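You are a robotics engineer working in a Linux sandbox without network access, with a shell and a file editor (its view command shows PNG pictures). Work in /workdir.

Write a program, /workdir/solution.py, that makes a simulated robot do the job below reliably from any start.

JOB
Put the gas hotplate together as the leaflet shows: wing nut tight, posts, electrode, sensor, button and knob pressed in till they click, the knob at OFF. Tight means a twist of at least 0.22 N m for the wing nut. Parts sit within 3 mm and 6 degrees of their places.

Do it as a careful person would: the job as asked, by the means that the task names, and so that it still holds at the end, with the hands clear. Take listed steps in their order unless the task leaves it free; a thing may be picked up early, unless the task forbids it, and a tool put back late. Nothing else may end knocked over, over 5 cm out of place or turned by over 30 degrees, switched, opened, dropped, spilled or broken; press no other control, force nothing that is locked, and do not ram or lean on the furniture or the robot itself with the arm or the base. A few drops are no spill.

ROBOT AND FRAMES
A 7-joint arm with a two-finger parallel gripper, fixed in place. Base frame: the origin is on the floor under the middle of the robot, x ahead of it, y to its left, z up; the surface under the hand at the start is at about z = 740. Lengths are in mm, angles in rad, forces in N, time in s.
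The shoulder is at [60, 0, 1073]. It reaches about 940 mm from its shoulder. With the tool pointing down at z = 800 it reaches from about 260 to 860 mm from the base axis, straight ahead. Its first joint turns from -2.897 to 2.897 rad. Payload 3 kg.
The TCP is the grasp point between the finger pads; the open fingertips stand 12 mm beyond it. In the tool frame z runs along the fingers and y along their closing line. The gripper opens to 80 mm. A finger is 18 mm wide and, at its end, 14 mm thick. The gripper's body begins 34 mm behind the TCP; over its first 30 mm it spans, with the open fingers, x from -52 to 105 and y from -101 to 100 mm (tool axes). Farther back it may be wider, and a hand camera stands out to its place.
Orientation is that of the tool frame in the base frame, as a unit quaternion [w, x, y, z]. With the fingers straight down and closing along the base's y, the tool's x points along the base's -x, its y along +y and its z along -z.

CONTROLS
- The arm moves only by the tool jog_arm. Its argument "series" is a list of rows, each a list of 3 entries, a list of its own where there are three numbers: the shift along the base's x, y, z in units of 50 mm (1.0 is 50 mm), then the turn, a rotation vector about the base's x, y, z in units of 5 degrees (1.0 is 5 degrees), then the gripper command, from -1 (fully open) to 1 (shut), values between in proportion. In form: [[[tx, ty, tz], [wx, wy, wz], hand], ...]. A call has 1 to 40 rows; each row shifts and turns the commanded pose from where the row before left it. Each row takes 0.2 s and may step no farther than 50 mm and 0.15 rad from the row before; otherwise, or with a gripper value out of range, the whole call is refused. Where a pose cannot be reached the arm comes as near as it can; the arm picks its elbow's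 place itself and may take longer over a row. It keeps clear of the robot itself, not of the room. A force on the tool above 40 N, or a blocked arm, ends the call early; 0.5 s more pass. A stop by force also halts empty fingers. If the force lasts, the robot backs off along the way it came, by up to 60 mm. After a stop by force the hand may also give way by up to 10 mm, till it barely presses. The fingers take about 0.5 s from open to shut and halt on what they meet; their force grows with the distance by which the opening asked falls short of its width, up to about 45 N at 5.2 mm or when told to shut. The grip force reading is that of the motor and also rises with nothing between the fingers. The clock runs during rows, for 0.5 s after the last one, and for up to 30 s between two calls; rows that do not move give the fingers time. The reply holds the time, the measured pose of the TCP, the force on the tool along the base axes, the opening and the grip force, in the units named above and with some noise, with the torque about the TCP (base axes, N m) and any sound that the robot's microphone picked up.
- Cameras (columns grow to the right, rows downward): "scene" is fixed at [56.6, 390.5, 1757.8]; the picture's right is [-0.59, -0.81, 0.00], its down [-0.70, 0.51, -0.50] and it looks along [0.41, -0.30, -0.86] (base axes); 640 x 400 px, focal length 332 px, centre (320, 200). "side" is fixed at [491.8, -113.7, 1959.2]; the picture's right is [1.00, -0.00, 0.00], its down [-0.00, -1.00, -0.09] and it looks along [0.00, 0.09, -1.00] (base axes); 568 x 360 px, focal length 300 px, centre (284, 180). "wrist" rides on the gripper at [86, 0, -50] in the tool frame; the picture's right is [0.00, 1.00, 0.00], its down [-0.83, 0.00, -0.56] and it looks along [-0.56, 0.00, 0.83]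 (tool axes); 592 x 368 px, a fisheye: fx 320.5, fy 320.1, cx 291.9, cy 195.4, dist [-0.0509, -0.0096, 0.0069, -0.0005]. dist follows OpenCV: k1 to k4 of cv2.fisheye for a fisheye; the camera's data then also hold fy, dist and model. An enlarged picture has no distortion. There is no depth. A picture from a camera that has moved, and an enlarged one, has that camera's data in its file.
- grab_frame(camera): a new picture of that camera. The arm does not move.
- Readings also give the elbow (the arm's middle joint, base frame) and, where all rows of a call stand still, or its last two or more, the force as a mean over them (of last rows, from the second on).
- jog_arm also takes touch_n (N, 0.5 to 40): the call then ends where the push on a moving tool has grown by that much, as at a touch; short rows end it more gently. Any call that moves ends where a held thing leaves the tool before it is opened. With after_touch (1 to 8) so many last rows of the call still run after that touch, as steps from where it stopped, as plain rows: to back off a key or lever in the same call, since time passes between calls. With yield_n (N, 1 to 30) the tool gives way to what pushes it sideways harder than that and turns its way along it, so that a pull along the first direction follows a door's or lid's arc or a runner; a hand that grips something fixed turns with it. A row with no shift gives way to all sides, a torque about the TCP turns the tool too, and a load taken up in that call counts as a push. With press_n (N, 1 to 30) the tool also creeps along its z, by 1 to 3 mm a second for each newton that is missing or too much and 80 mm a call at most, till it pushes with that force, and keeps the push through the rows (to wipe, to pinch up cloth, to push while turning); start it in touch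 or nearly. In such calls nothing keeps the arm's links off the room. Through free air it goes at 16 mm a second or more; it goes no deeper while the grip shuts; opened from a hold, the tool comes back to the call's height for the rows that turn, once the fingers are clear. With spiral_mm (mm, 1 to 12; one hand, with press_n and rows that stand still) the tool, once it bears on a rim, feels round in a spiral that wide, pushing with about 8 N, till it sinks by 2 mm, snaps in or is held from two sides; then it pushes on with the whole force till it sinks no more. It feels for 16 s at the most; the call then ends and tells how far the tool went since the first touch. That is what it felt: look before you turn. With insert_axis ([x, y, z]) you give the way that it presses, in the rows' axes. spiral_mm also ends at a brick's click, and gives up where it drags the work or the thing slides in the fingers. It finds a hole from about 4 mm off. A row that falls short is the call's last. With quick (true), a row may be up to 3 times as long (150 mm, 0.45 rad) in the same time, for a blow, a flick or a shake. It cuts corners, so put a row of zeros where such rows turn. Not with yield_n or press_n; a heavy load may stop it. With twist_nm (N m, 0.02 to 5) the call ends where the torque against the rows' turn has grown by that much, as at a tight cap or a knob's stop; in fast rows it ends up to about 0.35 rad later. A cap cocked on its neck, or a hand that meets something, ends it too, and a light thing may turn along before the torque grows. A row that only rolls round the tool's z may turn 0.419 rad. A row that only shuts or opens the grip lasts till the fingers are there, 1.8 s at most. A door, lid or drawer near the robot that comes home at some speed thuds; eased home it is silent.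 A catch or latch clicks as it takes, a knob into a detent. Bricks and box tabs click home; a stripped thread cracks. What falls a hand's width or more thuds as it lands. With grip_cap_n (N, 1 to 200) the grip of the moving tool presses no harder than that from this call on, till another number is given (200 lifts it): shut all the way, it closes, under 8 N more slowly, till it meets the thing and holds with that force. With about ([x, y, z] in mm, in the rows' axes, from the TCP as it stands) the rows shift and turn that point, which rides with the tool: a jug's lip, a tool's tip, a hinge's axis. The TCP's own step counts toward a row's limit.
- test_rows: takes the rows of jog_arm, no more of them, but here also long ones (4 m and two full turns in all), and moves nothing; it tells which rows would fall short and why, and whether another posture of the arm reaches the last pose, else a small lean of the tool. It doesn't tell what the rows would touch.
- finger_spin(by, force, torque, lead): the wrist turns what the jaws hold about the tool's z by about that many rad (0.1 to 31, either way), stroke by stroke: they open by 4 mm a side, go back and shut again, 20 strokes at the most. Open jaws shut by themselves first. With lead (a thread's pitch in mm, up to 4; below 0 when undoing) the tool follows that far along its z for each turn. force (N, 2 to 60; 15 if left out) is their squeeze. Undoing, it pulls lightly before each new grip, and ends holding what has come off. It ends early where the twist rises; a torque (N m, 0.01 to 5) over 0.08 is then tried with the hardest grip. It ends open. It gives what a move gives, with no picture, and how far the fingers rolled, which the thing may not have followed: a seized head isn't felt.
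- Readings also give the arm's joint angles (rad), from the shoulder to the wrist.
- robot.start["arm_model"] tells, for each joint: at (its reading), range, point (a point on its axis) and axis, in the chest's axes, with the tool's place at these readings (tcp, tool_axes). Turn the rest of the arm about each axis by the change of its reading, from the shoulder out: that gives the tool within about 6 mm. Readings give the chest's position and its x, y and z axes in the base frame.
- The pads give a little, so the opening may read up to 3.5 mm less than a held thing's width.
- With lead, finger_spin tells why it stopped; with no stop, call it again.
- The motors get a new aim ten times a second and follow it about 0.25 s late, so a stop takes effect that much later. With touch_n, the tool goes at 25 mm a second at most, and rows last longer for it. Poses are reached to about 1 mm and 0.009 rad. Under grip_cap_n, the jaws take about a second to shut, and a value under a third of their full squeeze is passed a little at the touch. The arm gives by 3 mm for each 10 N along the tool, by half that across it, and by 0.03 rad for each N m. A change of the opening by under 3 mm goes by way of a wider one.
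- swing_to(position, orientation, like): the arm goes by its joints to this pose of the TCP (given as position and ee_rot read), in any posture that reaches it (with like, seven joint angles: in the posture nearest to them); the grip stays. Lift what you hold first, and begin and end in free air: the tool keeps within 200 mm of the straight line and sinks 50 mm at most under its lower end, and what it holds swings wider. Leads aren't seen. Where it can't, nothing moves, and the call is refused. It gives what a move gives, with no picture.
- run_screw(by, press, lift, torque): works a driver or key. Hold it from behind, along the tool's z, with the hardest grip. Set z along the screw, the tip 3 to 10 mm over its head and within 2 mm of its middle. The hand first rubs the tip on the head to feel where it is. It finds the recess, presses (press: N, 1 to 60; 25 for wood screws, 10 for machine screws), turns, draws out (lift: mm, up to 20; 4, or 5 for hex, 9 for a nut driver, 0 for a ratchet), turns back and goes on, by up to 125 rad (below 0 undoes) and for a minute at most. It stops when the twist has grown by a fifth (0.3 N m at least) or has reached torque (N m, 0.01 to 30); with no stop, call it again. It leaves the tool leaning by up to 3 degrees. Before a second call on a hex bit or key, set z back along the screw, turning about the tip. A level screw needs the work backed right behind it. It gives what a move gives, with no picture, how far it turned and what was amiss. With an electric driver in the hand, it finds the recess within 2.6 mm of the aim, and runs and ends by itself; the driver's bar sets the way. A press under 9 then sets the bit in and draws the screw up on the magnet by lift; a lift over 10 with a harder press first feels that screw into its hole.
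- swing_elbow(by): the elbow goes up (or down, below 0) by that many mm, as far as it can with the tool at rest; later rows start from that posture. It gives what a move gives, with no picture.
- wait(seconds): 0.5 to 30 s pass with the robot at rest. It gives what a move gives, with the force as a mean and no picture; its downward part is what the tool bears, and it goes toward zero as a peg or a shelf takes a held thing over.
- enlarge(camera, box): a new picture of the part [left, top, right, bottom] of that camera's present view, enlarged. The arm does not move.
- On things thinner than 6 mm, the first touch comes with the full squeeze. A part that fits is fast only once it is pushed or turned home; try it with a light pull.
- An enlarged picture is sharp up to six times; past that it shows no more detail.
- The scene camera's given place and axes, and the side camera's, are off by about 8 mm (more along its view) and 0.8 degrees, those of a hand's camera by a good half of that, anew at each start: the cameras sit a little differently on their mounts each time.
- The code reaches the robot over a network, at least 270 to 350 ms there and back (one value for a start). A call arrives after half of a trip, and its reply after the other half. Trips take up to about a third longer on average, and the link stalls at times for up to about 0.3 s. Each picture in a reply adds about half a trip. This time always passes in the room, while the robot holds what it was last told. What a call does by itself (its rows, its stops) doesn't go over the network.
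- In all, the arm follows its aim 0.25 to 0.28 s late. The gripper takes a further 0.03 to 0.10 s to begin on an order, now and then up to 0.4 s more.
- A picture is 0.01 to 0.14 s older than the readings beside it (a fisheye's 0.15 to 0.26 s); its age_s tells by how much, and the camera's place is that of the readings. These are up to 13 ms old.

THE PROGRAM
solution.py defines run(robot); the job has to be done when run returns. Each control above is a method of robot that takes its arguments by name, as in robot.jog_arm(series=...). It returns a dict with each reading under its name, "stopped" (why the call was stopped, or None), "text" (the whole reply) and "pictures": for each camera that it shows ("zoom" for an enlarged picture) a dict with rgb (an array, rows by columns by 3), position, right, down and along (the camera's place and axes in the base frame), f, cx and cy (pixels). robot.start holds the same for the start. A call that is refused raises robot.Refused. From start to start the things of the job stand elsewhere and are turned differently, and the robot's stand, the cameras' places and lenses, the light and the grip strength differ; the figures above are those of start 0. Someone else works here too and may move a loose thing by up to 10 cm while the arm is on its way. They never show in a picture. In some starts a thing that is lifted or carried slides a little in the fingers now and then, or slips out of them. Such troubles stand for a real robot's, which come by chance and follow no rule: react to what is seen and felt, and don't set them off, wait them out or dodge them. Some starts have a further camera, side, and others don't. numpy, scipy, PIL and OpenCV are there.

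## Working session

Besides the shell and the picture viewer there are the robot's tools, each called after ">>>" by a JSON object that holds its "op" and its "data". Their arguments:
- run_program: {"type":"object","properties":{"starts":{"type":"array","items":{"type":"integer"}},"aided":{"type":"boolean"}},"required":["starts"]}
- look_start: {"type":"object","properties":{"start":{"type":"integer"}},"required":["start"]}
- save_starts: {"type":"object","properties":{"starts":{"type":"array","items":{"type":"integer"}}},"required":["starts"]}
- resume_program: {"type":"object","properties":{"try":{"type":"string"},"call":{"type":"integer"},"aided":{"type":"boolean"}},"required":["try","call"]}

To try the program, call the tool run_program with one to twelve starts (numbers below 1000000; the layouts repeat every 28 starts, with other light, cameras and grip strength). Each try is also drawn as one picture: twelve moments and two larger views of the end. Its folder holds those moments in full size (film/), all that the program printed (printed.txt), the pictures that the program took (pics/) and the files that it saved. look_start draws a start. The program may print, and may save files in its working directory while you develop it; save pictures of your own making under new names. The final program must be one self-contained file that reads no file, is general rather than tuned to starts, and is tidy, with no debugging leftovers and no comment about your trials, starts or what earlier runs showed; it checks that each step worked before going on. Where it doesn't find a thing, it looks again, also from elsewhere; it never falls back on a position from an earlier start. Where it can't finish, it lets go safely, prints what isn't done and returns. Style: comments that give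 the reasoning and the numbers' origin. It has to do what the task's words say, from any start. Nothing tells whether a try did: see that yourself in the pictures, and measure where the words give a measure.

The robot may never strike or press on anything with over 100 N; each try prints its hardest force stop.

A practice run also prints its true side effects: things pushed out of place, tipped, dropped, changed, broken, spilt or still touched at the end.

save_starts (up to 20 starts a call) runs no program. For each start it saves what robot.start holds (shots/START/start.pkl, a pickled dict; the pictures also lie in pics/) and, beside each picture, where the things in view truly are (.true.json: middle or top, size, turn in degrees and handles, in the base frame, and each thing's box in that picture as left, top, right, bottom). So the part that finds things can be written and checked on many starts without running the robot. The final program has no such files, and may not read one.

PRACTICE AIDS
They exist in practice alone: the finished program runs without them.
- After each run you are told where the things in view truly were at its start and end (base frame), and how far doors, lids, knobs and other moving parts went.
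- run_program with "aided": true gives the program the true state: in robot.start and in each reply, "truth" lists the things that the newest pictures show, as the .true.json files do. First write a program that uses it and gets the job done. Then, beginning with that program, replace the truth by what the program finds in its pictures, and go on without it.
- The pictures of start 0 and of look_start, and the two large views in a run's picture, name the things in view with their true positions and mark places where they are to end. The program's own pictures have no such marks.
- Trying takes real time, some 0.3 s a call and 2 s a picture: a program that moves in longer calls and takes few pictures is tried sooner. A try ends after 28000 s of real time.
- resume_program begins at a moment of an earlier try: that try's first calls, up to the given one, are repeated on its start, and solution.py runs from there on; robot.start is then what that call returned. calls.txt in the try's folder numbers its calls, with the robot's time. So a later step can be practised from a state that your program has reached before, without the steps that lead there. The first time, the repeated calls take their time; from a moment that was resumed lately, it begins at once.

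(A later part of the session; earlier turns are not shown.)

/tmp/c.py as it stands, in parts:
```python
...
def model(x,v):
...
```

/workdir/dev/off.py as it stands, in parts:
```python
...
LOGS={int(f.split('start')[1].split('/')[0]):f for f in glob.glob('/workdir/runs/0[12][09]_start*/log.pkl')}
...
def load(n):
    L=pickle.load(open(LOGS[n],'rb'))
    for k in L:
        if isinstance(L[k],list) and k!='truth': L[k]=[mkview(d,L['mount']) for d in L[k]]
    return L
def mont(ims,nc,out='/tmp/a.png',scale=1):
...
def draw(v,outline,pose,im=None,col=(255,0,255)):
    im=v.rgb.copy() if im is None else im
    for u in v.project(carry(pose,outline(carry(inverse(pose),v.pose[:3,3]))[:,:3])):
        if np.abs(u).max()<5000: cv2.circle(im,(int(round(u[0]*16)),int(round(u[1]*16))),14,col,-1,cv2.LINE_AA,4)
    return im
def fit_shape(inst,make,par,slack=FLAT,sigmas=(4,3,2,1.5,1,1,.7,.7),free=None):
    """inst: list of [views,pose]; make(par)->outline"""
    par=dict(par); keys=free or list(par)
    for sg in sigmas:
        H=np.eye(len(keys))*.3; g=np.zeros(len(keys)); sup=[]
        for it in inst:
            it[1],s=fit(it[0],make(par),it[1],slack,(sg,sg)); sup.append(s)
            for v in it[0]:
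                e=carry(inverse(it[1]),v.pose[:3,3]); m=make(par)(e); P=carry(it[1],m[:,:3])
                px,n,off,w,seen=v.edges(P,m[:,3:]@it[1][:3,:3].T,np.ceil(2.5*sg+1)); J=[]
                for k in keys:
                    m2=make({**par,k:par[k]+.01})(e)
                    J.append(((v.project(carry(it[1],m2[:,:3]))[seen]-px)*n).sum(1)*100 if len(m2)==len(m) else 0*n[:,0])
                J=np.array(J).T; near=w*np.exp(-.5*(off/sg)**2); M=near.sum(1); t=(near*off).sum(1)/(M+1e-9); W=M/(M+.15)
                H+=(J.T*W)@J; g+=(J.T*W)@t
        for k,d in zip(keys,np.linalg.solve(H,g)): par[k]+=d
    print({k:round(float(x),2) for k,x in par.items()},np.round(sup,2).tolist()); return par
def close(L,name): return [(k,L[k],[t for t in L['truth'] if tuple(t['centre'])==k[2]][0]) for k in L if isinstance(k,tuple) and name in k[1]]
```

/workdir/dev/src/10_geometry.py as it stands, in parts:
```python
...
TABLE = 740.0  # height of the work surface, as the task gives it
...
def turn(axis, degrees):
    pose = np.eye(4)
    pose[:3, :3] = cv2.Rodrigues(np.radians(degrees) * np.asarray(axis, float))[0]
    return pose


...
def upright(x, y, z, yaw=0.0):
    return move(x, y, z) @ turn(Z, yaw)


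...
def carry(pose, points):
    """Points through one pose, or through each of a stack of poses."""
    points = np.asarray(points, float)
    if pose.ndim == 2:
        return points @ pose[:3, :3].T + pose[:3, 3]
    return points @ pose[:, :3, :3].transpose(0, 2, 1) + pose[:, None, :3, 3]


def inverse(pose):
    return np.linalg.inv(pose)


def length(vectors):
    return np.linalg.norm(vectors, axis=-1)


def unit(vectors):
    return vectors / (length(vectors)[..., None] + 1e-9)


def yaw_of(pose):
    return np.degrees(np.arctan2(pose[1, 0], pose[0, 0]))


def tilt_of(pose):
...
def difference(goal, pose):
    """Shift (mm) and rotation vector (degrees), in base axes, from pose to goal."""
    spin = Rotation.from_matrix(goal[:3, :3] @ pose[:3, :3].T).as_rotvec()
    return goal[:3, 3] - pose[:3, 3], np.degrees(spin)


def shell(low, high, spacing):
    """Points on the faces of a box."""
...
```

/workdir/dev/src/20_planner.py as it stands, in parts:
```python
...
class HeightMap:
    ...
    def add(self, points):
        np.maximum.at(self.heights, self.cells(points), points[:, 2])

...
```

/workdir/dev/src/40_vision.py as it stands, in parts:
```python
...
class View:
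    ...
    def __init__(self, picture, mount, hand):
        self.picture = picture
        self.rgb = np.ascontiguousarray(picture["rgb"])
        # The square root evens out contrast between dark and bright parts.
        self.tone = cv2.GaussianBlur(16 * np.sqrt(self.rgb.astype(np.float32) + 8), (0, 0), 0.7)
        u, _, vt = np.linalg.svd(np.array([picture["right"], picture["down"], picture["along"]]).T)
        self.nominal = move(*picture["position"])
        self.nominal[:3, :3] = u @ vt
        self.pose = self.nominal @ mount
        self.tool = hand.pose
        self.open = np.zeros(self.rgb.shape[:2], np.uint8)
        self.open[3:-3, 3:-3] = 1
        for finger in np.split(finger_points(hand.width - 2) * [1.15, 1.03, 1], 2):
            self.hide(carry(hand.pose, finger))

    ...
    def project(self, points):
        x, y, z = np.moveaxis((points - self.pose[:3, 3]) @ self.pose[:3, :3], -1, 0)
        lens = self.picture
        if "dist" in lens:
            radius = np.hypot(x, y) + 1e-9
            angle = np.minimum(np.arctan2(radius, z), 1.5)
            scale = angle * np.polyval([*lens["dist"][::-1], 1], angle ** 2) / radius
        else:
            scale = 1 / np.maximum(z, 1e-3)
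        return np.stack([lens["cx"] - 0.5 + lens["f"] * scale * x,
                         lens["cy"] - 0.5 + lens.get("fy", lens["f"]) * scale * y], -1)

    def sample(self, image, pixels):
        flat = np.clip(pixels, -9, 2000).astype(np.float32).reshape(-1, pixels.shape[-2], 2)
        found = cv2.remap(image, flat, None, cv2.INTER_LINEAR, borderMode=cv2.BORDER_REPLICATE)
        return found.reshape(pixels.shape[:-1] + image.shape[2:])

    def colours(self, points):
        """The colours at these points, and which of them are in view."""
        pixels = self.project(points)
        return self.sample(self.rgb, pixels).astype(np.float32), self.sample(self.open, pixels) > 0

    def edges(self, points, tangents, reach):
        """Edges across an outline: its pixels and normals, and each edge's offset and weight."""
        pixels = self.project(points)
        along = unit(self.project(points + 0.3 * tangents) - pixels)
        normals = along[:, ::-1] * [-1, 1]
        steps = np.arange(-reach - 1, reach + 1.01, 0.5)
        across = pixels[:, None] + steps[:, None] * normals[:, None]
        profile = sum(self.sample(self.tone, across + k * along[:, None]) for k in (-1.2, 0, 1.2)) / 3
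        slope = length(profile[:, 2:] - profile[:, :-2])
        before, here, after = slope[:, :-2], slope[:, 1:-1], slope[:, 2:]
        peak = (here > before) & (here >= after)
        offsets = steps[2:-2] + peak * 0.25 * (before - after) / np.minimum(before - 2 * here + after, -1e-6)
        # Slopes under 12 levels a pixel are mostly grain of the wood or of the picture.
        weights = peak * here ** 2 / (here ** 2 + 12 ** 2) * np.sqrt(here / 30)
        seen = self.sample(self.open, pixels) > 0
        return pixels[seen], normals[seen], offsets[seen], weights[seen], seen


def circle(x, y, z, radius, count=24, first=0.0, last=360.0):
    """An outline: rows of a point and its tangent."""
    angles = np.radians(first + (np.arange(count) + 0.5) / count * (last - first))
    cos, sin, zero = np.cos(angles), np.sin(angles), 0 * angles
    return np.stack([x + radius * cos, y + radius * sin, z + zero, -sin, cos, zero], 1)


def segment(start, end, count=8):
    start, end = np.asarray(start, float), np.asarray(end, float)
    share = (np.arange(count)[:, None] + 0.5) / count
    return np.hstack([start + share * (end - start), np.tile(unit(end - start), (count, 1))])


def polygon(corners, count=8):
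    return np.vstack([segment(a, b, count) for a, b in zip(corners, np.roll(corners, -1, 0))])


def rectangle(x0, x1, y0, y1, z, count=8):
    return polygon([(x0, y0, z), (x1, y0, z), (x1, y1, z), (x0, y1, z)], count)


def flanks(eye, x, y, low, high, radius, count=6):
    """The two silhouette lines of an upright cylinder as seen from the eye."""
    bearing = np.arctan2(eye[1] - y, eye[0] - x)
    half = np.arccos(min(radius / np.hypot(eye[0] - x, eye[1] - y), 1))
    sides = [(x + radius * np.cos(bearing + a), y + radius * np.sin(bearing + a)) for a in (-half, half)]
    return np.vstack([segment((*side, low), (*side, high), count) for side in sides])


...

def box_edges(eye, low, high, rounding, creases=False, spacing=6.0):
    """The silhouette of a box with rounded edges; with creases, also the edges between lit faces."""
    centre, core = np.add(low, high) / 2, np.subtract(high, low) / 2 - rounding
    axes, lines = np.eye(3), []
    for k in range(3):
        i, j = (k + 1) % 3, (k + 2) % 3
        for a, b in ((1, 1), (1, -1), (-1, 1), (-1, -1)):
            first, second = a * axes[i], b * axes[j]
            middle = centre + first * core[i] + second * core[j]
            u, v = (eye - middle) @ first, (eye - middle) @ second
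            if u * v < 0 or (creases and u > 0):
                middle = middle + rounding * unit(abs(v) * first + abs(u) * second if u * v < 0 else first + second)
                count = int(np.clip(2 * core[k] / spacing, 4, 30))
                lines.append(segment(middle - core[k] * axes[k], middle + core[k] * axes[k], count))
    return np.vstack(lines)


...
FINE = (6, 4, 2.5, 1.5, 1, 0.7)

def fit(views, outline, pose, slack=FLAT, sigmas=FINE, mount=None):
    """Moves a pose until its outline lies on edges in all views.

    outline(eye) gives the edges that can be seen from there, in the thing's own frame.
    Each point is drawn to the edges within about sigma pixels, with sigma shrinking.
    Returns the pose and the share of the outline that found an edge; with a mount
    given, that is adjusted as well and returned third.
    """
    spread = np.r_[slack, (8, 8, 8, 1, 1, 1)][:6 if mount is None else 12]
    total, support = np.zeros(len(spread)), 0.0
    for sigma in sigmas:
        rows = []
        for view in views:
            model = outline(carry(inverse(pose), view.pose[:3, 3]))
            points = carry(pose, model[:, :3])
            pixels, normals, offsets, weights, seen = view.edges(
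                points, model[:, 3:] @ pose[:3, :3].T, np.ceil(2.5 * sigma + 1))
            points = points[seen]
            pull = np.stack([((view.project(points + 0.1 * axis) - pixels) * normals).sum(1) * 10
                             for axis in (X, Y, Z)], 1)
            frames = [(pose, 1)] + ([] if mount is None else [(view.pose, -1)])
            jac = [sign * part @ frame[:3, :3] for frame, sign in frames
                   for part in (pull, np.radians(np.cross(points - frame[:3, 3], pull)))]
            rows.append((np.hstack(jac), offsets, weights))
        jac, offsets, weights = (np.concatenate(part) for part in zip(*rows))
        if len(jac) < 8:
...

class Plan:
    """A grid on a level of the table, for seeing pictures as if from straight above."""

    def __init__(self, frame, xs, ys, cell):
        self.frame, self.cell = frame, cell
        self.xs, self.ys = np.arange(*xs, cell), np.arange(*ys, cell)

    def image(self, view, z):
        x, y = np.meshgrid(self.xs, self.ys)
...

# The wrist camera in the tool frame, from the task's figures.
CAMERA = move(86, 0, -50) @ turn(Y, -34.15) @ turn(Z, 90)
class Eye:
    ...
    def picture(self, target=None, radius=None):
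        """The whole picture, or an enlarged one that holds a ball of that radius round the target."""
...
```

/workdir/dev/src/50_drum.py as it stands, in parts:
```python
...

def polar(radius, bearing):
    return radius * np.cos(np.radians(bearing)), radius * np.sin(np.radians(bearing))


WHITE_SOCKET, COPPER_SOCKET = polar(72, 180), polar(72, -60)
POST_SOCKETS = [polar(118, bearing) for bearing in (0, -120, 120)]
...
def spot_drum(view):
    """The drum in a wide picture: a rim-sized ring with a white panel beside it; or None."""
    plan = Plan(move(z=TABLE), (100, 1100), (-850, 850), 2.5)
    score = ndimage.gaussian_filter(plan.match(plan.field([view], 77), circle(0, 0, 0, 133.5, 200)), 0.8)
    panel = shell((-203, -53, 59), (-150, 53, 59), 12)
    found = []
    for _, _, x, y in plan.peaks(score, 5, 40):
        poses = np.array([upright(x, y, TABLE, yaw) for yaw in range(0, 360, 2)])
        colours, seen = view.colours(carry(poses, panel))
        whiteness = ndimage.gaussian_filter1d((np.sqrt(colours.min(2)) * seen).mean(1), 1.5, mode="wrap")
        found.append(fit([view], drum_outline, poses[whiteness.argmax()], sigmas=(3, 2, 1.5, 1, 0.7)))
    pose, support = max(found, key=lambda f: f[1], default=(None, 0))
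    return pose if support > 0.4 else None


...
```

View /tmp/a.png

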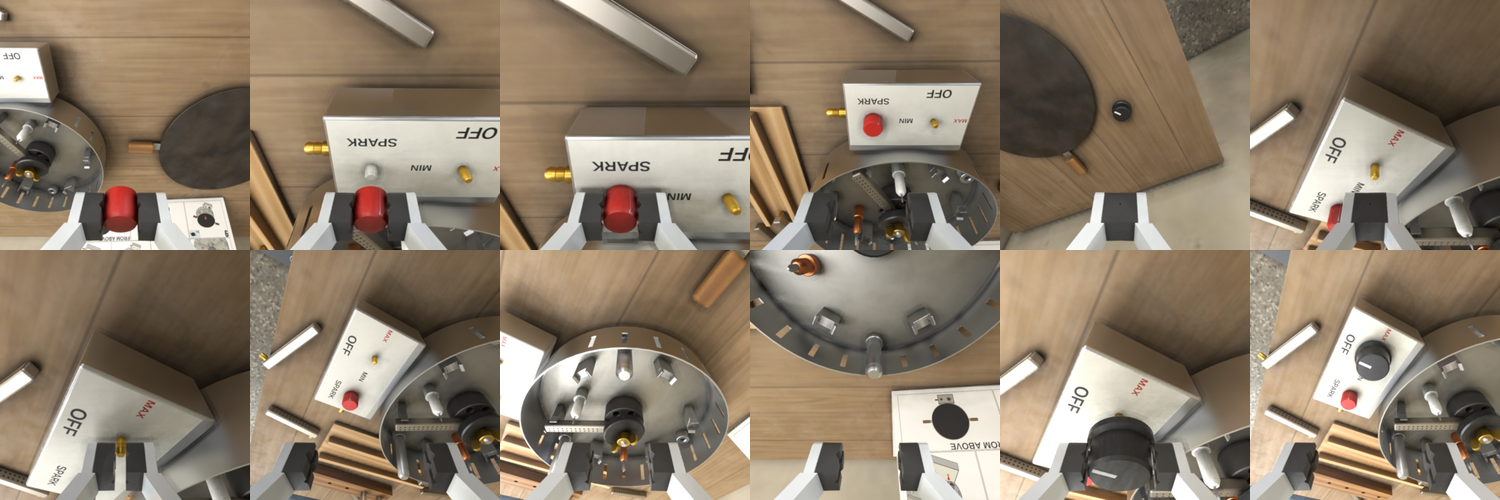

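```bash
cd /workdir; python3 - <<'E'
s=open('dev/src/40_vision.py').read()
s=s.replace('''        u, _, vt = np.linalg.svd(''','''        logs = np.log(cv2.GaussianBlur(self.rgb.astype(np.float32), (0, 0), 0.9) + 4)
        # Coolness, brightness and redness; ratios of colours are the same in light and in shadow.
        self.hues = logs @ np.float32([[-1, 0, 1], [0, 1, 0], [1, -1, 0]]).T
        u, _, vt = np.linalg.svd(''',1)
a=s.index("    def colours(self"); b=s.index("def circle(")
s=s[:a]+'''    def colours(self, points):
        """Coolness, brightness and redness at these points, and which of them are in view."""
        pixels = self.project(points)
        return self.sample(self.hues, pixels), self.sample(self.open, pixels) > 0

    def edges(self, points, tangents, reach, tint):
        """Edges across an outline: its pixels and normals, and each edge's offset and weight.

        With a tint (weights for the hues), only edges with more of that on their left count.
        """
        pixels = self.project(points)
        along = unit(self.project(points + 0.3 * tangents) - pixels)
        normals = along[:, ::-1] * [-1, 1]
        steps = np.arange(-reach - 1, reach + 1.01, 0.5)
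        across = pixels[:, None] + steps[:, None] * normals[:, None]
        image = self.tone if tint is None else self.hues
        profile = sum(self.sample(image, across + k * along[:, None]) for k in (-1.2, 0, 1.2)) / 3
        fall = profile[:, :-2] - profile[:, 2:]
        slope = length(fall) if tint is None else np.maximum(300 * fall @ tint, 0)
        before, here, after = slope[:, :-2], slope[:, 1:-1], slope[:, 2:]
        peak = (here > before) & (here >= after)
        offsets = steps[2:-2] + peak * 0.25 * (before - after) / np.minimum(before - 2 * here + after, -1e-6)
        # Slopes under 12 levels a pixel are mostly grain of the wood or of the picture.
        weights = peak * here ** 2 / (here ** 2 + 12 ** 2) * np.sqrt(here / 30)
        seen = self.sample(self.open, pixels) > 0
        return pixels[seen], normals[seen], offsets[seen], weights[seen], seen


# Tints: what sets a thing off from the wooden table.
STEEL, DARK, GREY, WARM, BRASS, RED = np.float32(
    [(1, 0.3, 0), (1, -0.3, 0), (1, 0, 0), (-1, 0, 0), (-0.6, 0, -0.6), (0, 0, 0.7)])


'''+s[b:]
a=s.index("def flanks("); b=s.index("def box_edges(")
s=s[:a]+'''def silhouette(eye, radius, low, high, foot=True):
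    """An upright cylinder as seen from the eye, anticlockwise: its two flanks and its ends."""
    bearing, distance = np.degrees(np.arctan2(eye[1], eye[0])), np.hypot(eye[0], eye[1])
    half = np.degrees(np.arccos(min(radius / distance, 1)))
    near, far = (bearing - half, bearing + half), (bearing + half, bearing + 360 - half)
    parts = [circle(0, 0, high, radius, 12, *(far if eye[2] > high else near[::-1]))]
    if distance > 1.5 * radius and distance > 0.1 * eye[2]:
        left, right = (polar(radius, side) for side in near)
        parts += [segment((*right, low), (*right, high)), segment((*left, high), (*left, low))]
        if foot:
            parts.append(circle(0, 0, low, radius, 8, *(near if eye[2] > low else far[::-1])))
    return np.vstack(parts)


def placed(pose, outline):
    return np.hstack([carry(pose, outline[:, :3]), outline[:, 3:] @ pose[:3, :3].T])


def reverse(outline):
    return outline * [1, 1, 1, -1, -1, -1]


'''+s[b:]
s=s.replace("sigmas=FINE, mount=None):","sigmas=FINE, tint=None, mount=None):")
s=s.replace('''            model = outline(carry(inverse(pose), view.pose[:3, 3]))
            points = carry(pose, model[:, :3])
            pixels, normals, offsets, weights, seen = view.edges(
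                points, model[:, 3:] @ pose[:3, :3].T, np.ceil(2.5 * sigma + 1))
''','''            points, tangents = np.hsplit(placed(pose, outline(carry(inverse(pose), view.pose[:3, 3]))), 2)
            pixels, normals, offsets, weights, seen = view.edges(points, tangents, np.ceil(2.5 * sigma + 1), tint)
''')
a=s.index("class Plan:"); b=s.index("# The wrist camera in the tool")
s=s[:a]+'''def spot(view, shape, tint, yaws, centre, reach, cell=2.0, least=0.3):
    """Poses near centre where a level outline lies on edges of its tint, the best first.

    The picture is redrawn as if seen from straight above, at the outline's height, and the
    outline is laid on it everywhere, at each of the yaws.
    """
    steps = np.arange(-reach, reach + cell, cell)
    x, y = np.meshgrid(centre[0] + steps, centre[1] + steps)
    hues, seen = view.colours(np.stack([x, y, np.full(x.shape, TABLE + shape[0, 2])], -1))
    shade = cv2.GaussianBlur(hues @ tint, (0, 0), 0.9)
    slopes = np.array([cv2.Sobel(shade, -1, 1, 0), cv2.Sobel(shade, -1, 0, 1)]) / 8
    slopes *= ndimage.binary_erosion(seen, iterations=2) / np.hypot(np.hypot(*slopes), 0.03)
    scores = []
    for yaw in yaws:
        rows = placed(turn(Z, yaw), shape)
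        index = np.rint(rows[:, :2] / cell).astype(int)
        half = np.abs(index).max(0)
        score = 0
        for slope, inward in zip(slopes, (-rows[:, 4], rows[:, 3])):
            kernel = np.zeros(2 * half[::-1] + 1, np.float32)
            np.add.at(kernel, tuple((index + half).T[::-1]), inward / len(rows))
            score = score + cv2.filter2D(slope, -1, kernel, borderType=cv2.BORDER_CONSTANT)
        scores.append(score)
    best, which = np.max(scores, 0), np.argmax(scores, 0)
    peaks = np.nonzero((best >= ndimage.maximum_filter(best, int(24 / cell))) & (best > least))
    found = [(best[k], upright(x[k], y[k], TABLE, yaws[which[k]])) for k in zip(*peaks)]
    return sorted(found, key=lambda f: -f[0])


'''+s[b:]
open('dev/src/40_vision.py','w').write(s)
s=open('dev/src/50_drum.py').read()
a=s.index("def polar("); b=s.index("WHITE_SOCKET,")
pol=s[a:b]; s=s[:a]+s[b:]
a=s.index("    plan = Plan("); b=s.index("    pose, support = max(found")
s=s[:a]+'''    panel = shell((-203, -53, 59), (-150, 53, 59), 12)
    found = []
    for _, guess in spot(view, circle(0, 0, 77, 133.5, 200), GREY, [0], (600, 0), 800, 2.5, 0.15)[:6]:
        poses = np.array([guess @ turn(Z, yaw) for yaw in range(0, 360, 2)])
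        hues, seen = view.colours(carry(poses, panel))
        whiteness = ndimage.gaussian_filter1d((hues @ [1, 1, 0] * seen).mean(1), 1.5, mode="wrap")
        found.append(fit([view], drum_outline, poses[whiteness.argmax()], sigmas=(3, 2, 1.5, 1, 0.7)))
'''+s[b:]
open('dev/src/50_drum.py','w').write(s)
g=open('dev/src/10_geometry.py').read()
g=g.replace("def yaw_of(",pol.rstrip()+"\n\n\ndef yaw_of(",1); open('dev/src/10_geometry.py','w').write(g)
o=open('dev/off.py').read()
o=o.replace("free=None):","free=None,tint=None):").replace("slack,(sg,sg));","slack,(sg,sg),tint);").replace("np.ceil(2.5*sg+1)); J","np.ceil(2.5*sg+1),tint); J")
o+='''
def tpose(t,z=None): return upright(*t['centre'][:2],TABLE if z is None else z,t['yaw'])
def ortho(views,frame,xs,ys,cell,z):
    x,y=np.meshgrid(np.arange(*xs,cell),np.arange(*ys,cell)); acc=0;ws=0
    for v in views:
        px=v.project(carry(frame,np.stack([x,y,0*x+z],-1))); c=v.sample(v.rgb,px).astype(float); s=v.sample(v.open,px)>0; e=carry(inverse(frame),v.pose[:3,3])
        w=s*np.exp(-np.hypot(x-e[0],y-e[1])/15); acc=acc+c*w[...,None]; ws=ws+w
    return (acc/(ws[...,None]+1e-30))[::-1]
'''
open('dev/off.py','w').write(o)
E
cat > /tmp/t.py <<'E'
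exec(open('/workdir/dev/off.py').read())
LL={n:load(n) for n in sorted(LOGS)}
for n,L in LL.items():
    d=spot_drum(L['high'][0]); print(n,np.r_[difference(d,L['drum'])][[0,1,5]],end=';')
def inst(nm,dy=0): return [[vs,tpose(t)@turn(Z,dy)] for L in LL.values() for k,vs,t in close(L,nm) if len(vs)==2]
def hub(p): return lambda e: np.vstack([circle(0,0,p['z'],p['r'],30),polygon([(*polar(p['hex'],30+60*k),p['z']) for k in range(6)],4)]+[circle(*polar(p['pcd'],60*k),p['z'],p['hole'],8) for k in range(6)])
I=inst('hub'); fit_shape(I,hub,dict(z=28,r=28.5,hex=11.5,pcd=21,hole=5.3))
ims=[draw(I[0][0][1],hub(dict(z=28,r=28.5,hex=11.5,pcd=21,hole=5.3)),I[0][1])]
def cover(p): return lambda e: np.vstack([circle(0,0,p['z'],p['r'],30),circle(0,0,p['z'],p['hole'],12)])
I=inst('cover'); p=fit_shape(I,cover,dict(z=11,r=28,hole=5.5)); ims.append(draw(I[0][0][1],cover(p),I[0][1]))
def nut(p): return lambda e: np.vstack([circle(0,0,p['z'],p['r'],8,30,150),circle(0,0,p['z'],p['r'],8,210,330),reverse(circle(0,0,p['z'],p['hole'],12))]+[placed(turn(Z,a),np.vstack([segment((11,-p['w'],p['zw']),(18,-p['w'],p['zw']),4),segment((18,p['w'],p['zw']),(11,p['w'],p['zw']),4)])) for a in (0,180)])
I=inst('nut'); I1=[[i[0][:1],i[1]] for i in I]; p=fit_shape(I1,nut,dict(z=10,r=8.5,hole=4,w=2,zw=15),free=['r','hole','w']); ims+=[draw(v,nut(p),I1[0][1]) for v in I[0][0]]
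def plate(p): return lambda e: circle(0,0,p['z'],p['r'],60)
I=inst('crepe'); p=fit_shape(I,plate,dict(z=13,r=140),tint=DARK)
def handles(p): return lambda e: np.vstack([placed(turn(Z,a),rectangle(p['a'],p['b'],-p['w'],p['w'],p['z'],5)) for a in (0,180)])
I=[[i[0][:1],i[1]] for i in I];q=fit_shape(I,handles,dict(z=20,a=153,b=208,w=11),tint=WARM,free=['a','b','w']); ims.append(draw(I[0][0][0],handles(q),I[0][1],draw(I[0][0][0],plate(p),I[0][1])))
mont([i[100:492,100:492] for i in ims[:4]]+[cv2.resize(ims[4],(392,392))],5,scale=.8)
E
python3 /tmp/t.py
```

```text
0 [-0.9  0.3 -0.1];1 [-2.5 -0.   0.1];2 [-3.  -0.2  0.1];3 [-1.4 -0.5  0.1];5 [-2.2  0.3  0.1];7 [-0.4 -1.8  0.2];9 [-1.9 -0.7 -0.1];10 [-3.1 -1.2  0. ];{'z': 27.5, 'r': 28.93, 'hex': 11.45, 'pcd': 20.96, 'hole': 5.0} [0.31, 0.41, 0.4, 0.33, 0.35, 0.39, 0.36, 0.35]
{'z': 10.57, 'r': 28.14, 'hole': 5.3} [0.26, 0.2, 0.31, 0.23, 0.22, 0.28, 0.2, 0.3]
{'z': 10.0, 'r': 9.0, 'hole': 4.21, 'w': 2.02, 'zw': 15.0} [0.69, 0.74, 0.74, 0.74, 0.75, 0.73, 0.77, 0.83]
{'z': 9.89, 'r': 140.22} [0.71, 0.73, 0.76, 0.7, 0.71, 0.77, 0.75, 0.72]
{'z': 20.0, 'a': 151.46, 'b': 207.56, 'w': 12.45} [0.66, 0.69, 0.73, 0.58, 0.63, 0.71, 0.58, 0.67]
```

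View /tmp/a.png

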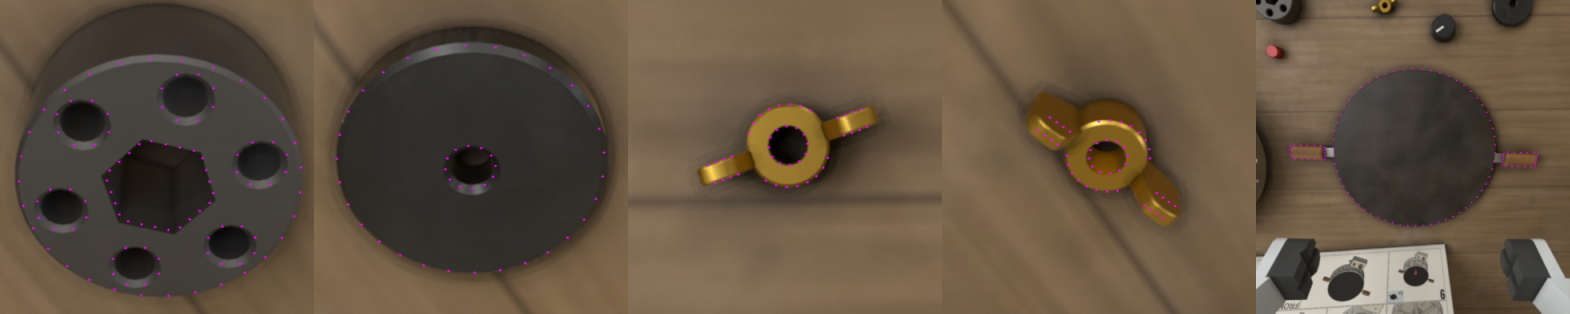

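```bash
cd /workdir; python3 - <<'E'
s=open('dev/src/40_vision.py').read()
s=s.replace('''        self.picture = picture
        self.rgb = np.ascontiguousarray(picture["rgb"])
''','''        # Beyond about twice the camera's own scale, an enlargement only makes edges softer.
        scale = min(1, np.ceil(640 / picture["f"] * 16) / 16)
        self.lens = {key: value * scale if key in ("f", "cx", "cy") else value for key, value in picture.items()}
        self.rgb = cv2.resize(np.asarray(picture["rgb"]), None, fx=scale, fy=scale, interpolation=cv2.INTER_AREA)
''').replace("lens = self.picture\n        if","lens = self.lens\n        if")
open('dev/src/40_vision.py','w').write(s)
E
cat > /tmp/t.py <<'E'
exec(open('/workdir/dev/off.py').read())
LL={n:load(n) for n in sorted(LOGS)}
def first(L,shape,tint,yaws,at,reach):
    c=carry(L['drum'],(*at,0)); v=min(L['survey'],key=lambda v:length(v.pose[:2,3]-c[:2]))
    f=spot(v,shape,tint,np.array(yaws)+yaw_of(L['drum']),c,reach); return f[0]
def near(L,p,n=3): return sorted(L['survey'],key=lambda v:length(v.pose[:2,3]-p[:2,3]))[:n]
def show(I,f): return [cv2.resize(ortho(I[k][0],I[k][1],(-160,160),(-80,80),.8,f),None,fx=1,fy=1) for k in (1,4)]
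rect=lambda p: lambda e: rectangle(-p['l'],p['l'],-p['w'],p['w'],p['z'],14)
I=[];ims=[]
for L in LL.values():
    s,p=first(L,rectangle(-117,117,-25,25,22,40),WARM,range(-30,30,2),(0,-360),220); print(round(s,2),end=' '); I.append([near(L,p),p]); 
fit_shape(I,rect,dict(l=117,w=25,z=22),tint=WARM); ims+=show(I,22); R=I
for L,(vs,p) in zip(LL.values(),I):
    print(np.array([carry(inverse(p),t['centre'])[:2] for t in sorted([t for t in L['truth'] if any(k in t['name'] for k in('post','sensor','electrode'))],key=lambda t:carry(inverse(p),t['centre'])[0])]).ravel())
I=[]
for L in LL.values():
    s,p=first(L,rectangle(-135,135,-57,57,8,40),WARM,range(-30,30,2),(0,-230),220); print(round(s,2),end=' '); I.append([near(L,p),p])
fit_shape(I,rect,dict(l=135,w=57,z=8),tint=WARM); ims+=show(I,22)
rails=lambda p: lambda e: np.vstack([rectangle(-p['l'],p['l'],p[k]-p['w'],p[k]+p['w'],p['z'],14) for k in 'ab'])
fit_shape(I,rails,dict(l=130,w=5,a=-43,b=16,z=22),slack=(.01,)*6)
circ=lambda p: lambda e: circle(0,0,p['z'],p['r'],24)
for nm,r,z,tint in (('knob',15,22,DARK),('button',9,16,RED)):
    I=[]
    for L in LL.values():
        F=[f for at in ((-200,50),(-200,300)) for f in [first(L,circle(0,0,z,r,30),tint,[0],at,150)]]
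        s,p=max(F,key=lambda f:f[0]); print(round(s,2),carry(inverse(L['drum']),p[:3,3])[:2],end=' '); I.append([near(L,p),p])
    fit_shape(I,circ,dict(r=r,z=z),tint=tint,sigmas=(2,1.5,1,1,.7))
I=[]
leaf=lambda p: lambda e: np.vstack([segment((0,p['l'],p['z']),(0,-p['l'],p['z']),30),segment((0,-p['l'],p['z']),(150*p['k'],-p['l'],150),12),segment((150*p['k'],p['l'],150),(0,p['l'],p['z']),12)])
for L in LL.values():
    v=L['high'][0]; F=spot(v,np.vstack([segment((0,210,3),(0,-210,3),80),segment((0,-210,3),(30,-212,3),20),segment((30,215,3),(0,210,3),20)]),GREY,np.arange(-20,20,1.5)+yaw_of(L['drum']),carry(L['drum'],(200,270,0)),330,3)
    s,p=F[0]; print(round(s,2),carry(inverse(L['drum']),p[:3,3])[:2],end=' '); I.append([L['high']+near(L,p,3),p])
p=fit_shape(I,leaf,dict(l=210,z=3,k=.5),tint=GREY,sigmas=(8,6,4,3,2,1.5,1,1))
ims+=[draw(I[k][0][0],leaf(p),I[k][1])[100:300,:400] for k in (0,3)]
mont(ims,3)
E
python3 /tmp/t.py
```

```text
0.48 0.53 0.81 0.7 0.66 0.81 0.79 0.76 {'l': 116.53, 'w': 26.97, 'z': 16.96} [0.25, 0.56, 0.59, 0.52, 0.48, 0.62, 0.6, 0.54]
[-101.3 -110.1  -56.3 -113.2  -11.3 -116.3   32.7 -120.4   77.6 -123.6]
[-89.3  -1.  -44.1  -0.6   1.   -0.1  45.8  -0.5  90.9  -0.1]
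[-89.7  -0.2 -44.7  -0.1   0.2   0.1  45.1   0.3  90.1   0.5]
[-89.8  -2.4 -45.7  -1.   -0.6  -0.4  44.6   0.1  89.8   0.7]
[-90.8  -0.7 -46.1  -0.9  -1.3   0.3  43.4   0.1  88.8   0.5]
[-90.2   0.2 -44.5  -0.2   0.2  -0.1  45.    0.   89.8   0.1]
[-89.5  -0.1 -44.5   0.1   0.5   0.2  45.5   0.4  90.5   0.6]
[-90.6   0.  -46.7   0.1  -1.5   0.2  43.8   0.3  89.    0.4]
0.47 0.44 0.49 0.47 0.46 0.49 0.39 0.5 {'l': 137.11, 'w': 60.1, 'z': 7.38} [0.5, 0.33, 0.57, 0.52, 0.47, 0.61, 0.6, 0.62]
{'l': 132.94, 'w': 5.11, 'a': -40.43, 'b': 18.04, 'z': 15.54} [0.61, 0.31, 0.58, 0.55, 0.61, 0.57, 0.68, 0.68]
0.72 [-199.2  426. ] 0.77 [-216.4  408.8] 0.73 [-225.8  364.9] 0.87 [-226.5  377.8] 0.7 [-179.   222.2] 0.78 [-213.   383.4] 0.66 [-80.2 -50.7] 0.79 [-243.4  444. ] {'r': 15.49, 'z': 20.87} [0.53, 0.21, 0.24, 0.6, 0.29, 0.22, 0.16, 0.6]
0.97 [-168.8  172.3] 0.98 [-227.3   99.3] 0.96 [-240.   123.3] 0.96 [-132.5  134.4] 0.98 [-233.9   84. ] 0.97 [-236.8   44.2] 0.95 [-238.2  130.9] 0.98 [-246.3    0.2] {'r': 10.21, 'z': 9.13} [0.83, 0.83, 0.84, 0.81, 0.82, 0.82, 0.78, 0.74]
0.71 [191.3 236.9] 0.63 [210.5 289.2] 0.67 [195.7 274.2] 0.63 [212.  273.1] 0.77 [204.2 231.8] 0.77 [193.5 327.3] 0.52 [193.3 237.1] 0.66 [206.3 276.4] {'l': 213.75, 'z': 0.28, 'k': 0.56} [0.78, 0.78, 0.81, 0.77, 0.74, 0.81, 0.79, 0.82]
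```

View /tmp/a.png

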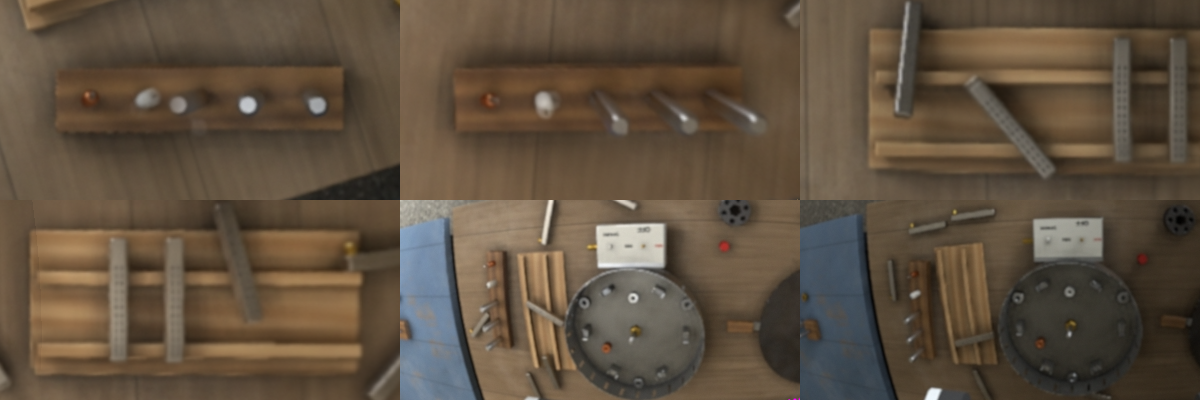

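```bash
cd /workdir; cat > /tmp/t.py <<'E'
exec(open('/workdir/dev/off.py').read())
ims=[]
for n in (1,9):
    L=load(n); k,vs,t=close(L,'electrode')[0]; P=tpose(t)@turn(Z,90)
    for v in vs:
        px=v.project(carry(P,shell((-60,-12,20),(60,12,90),20))); a=np.maximum(px.min(0).astype(int),0); b=px.max(0).astype(int)
        im=v.rgb[a[1]:b[1],a[0]:b[0]]
        if im.shape[0]>im.shape[1]: im=np.rot90(im)
        ims.append(cv2.resize(255*(im/255)**.8,None,fx=1.7,fy=1.7,interpolation=cv2.INTER_CUBIC))
for f in ('014_start0/pics/132','014_start0/pics/165'): ims.append(np.array(Image.open(f'/workdir/runs/{f}_zoom.png').convert('RGB'))[250:,100:500])
mont(ims,3,scale=.9)
E
python3 /tmp/t.py
```

```text
(no output)
```

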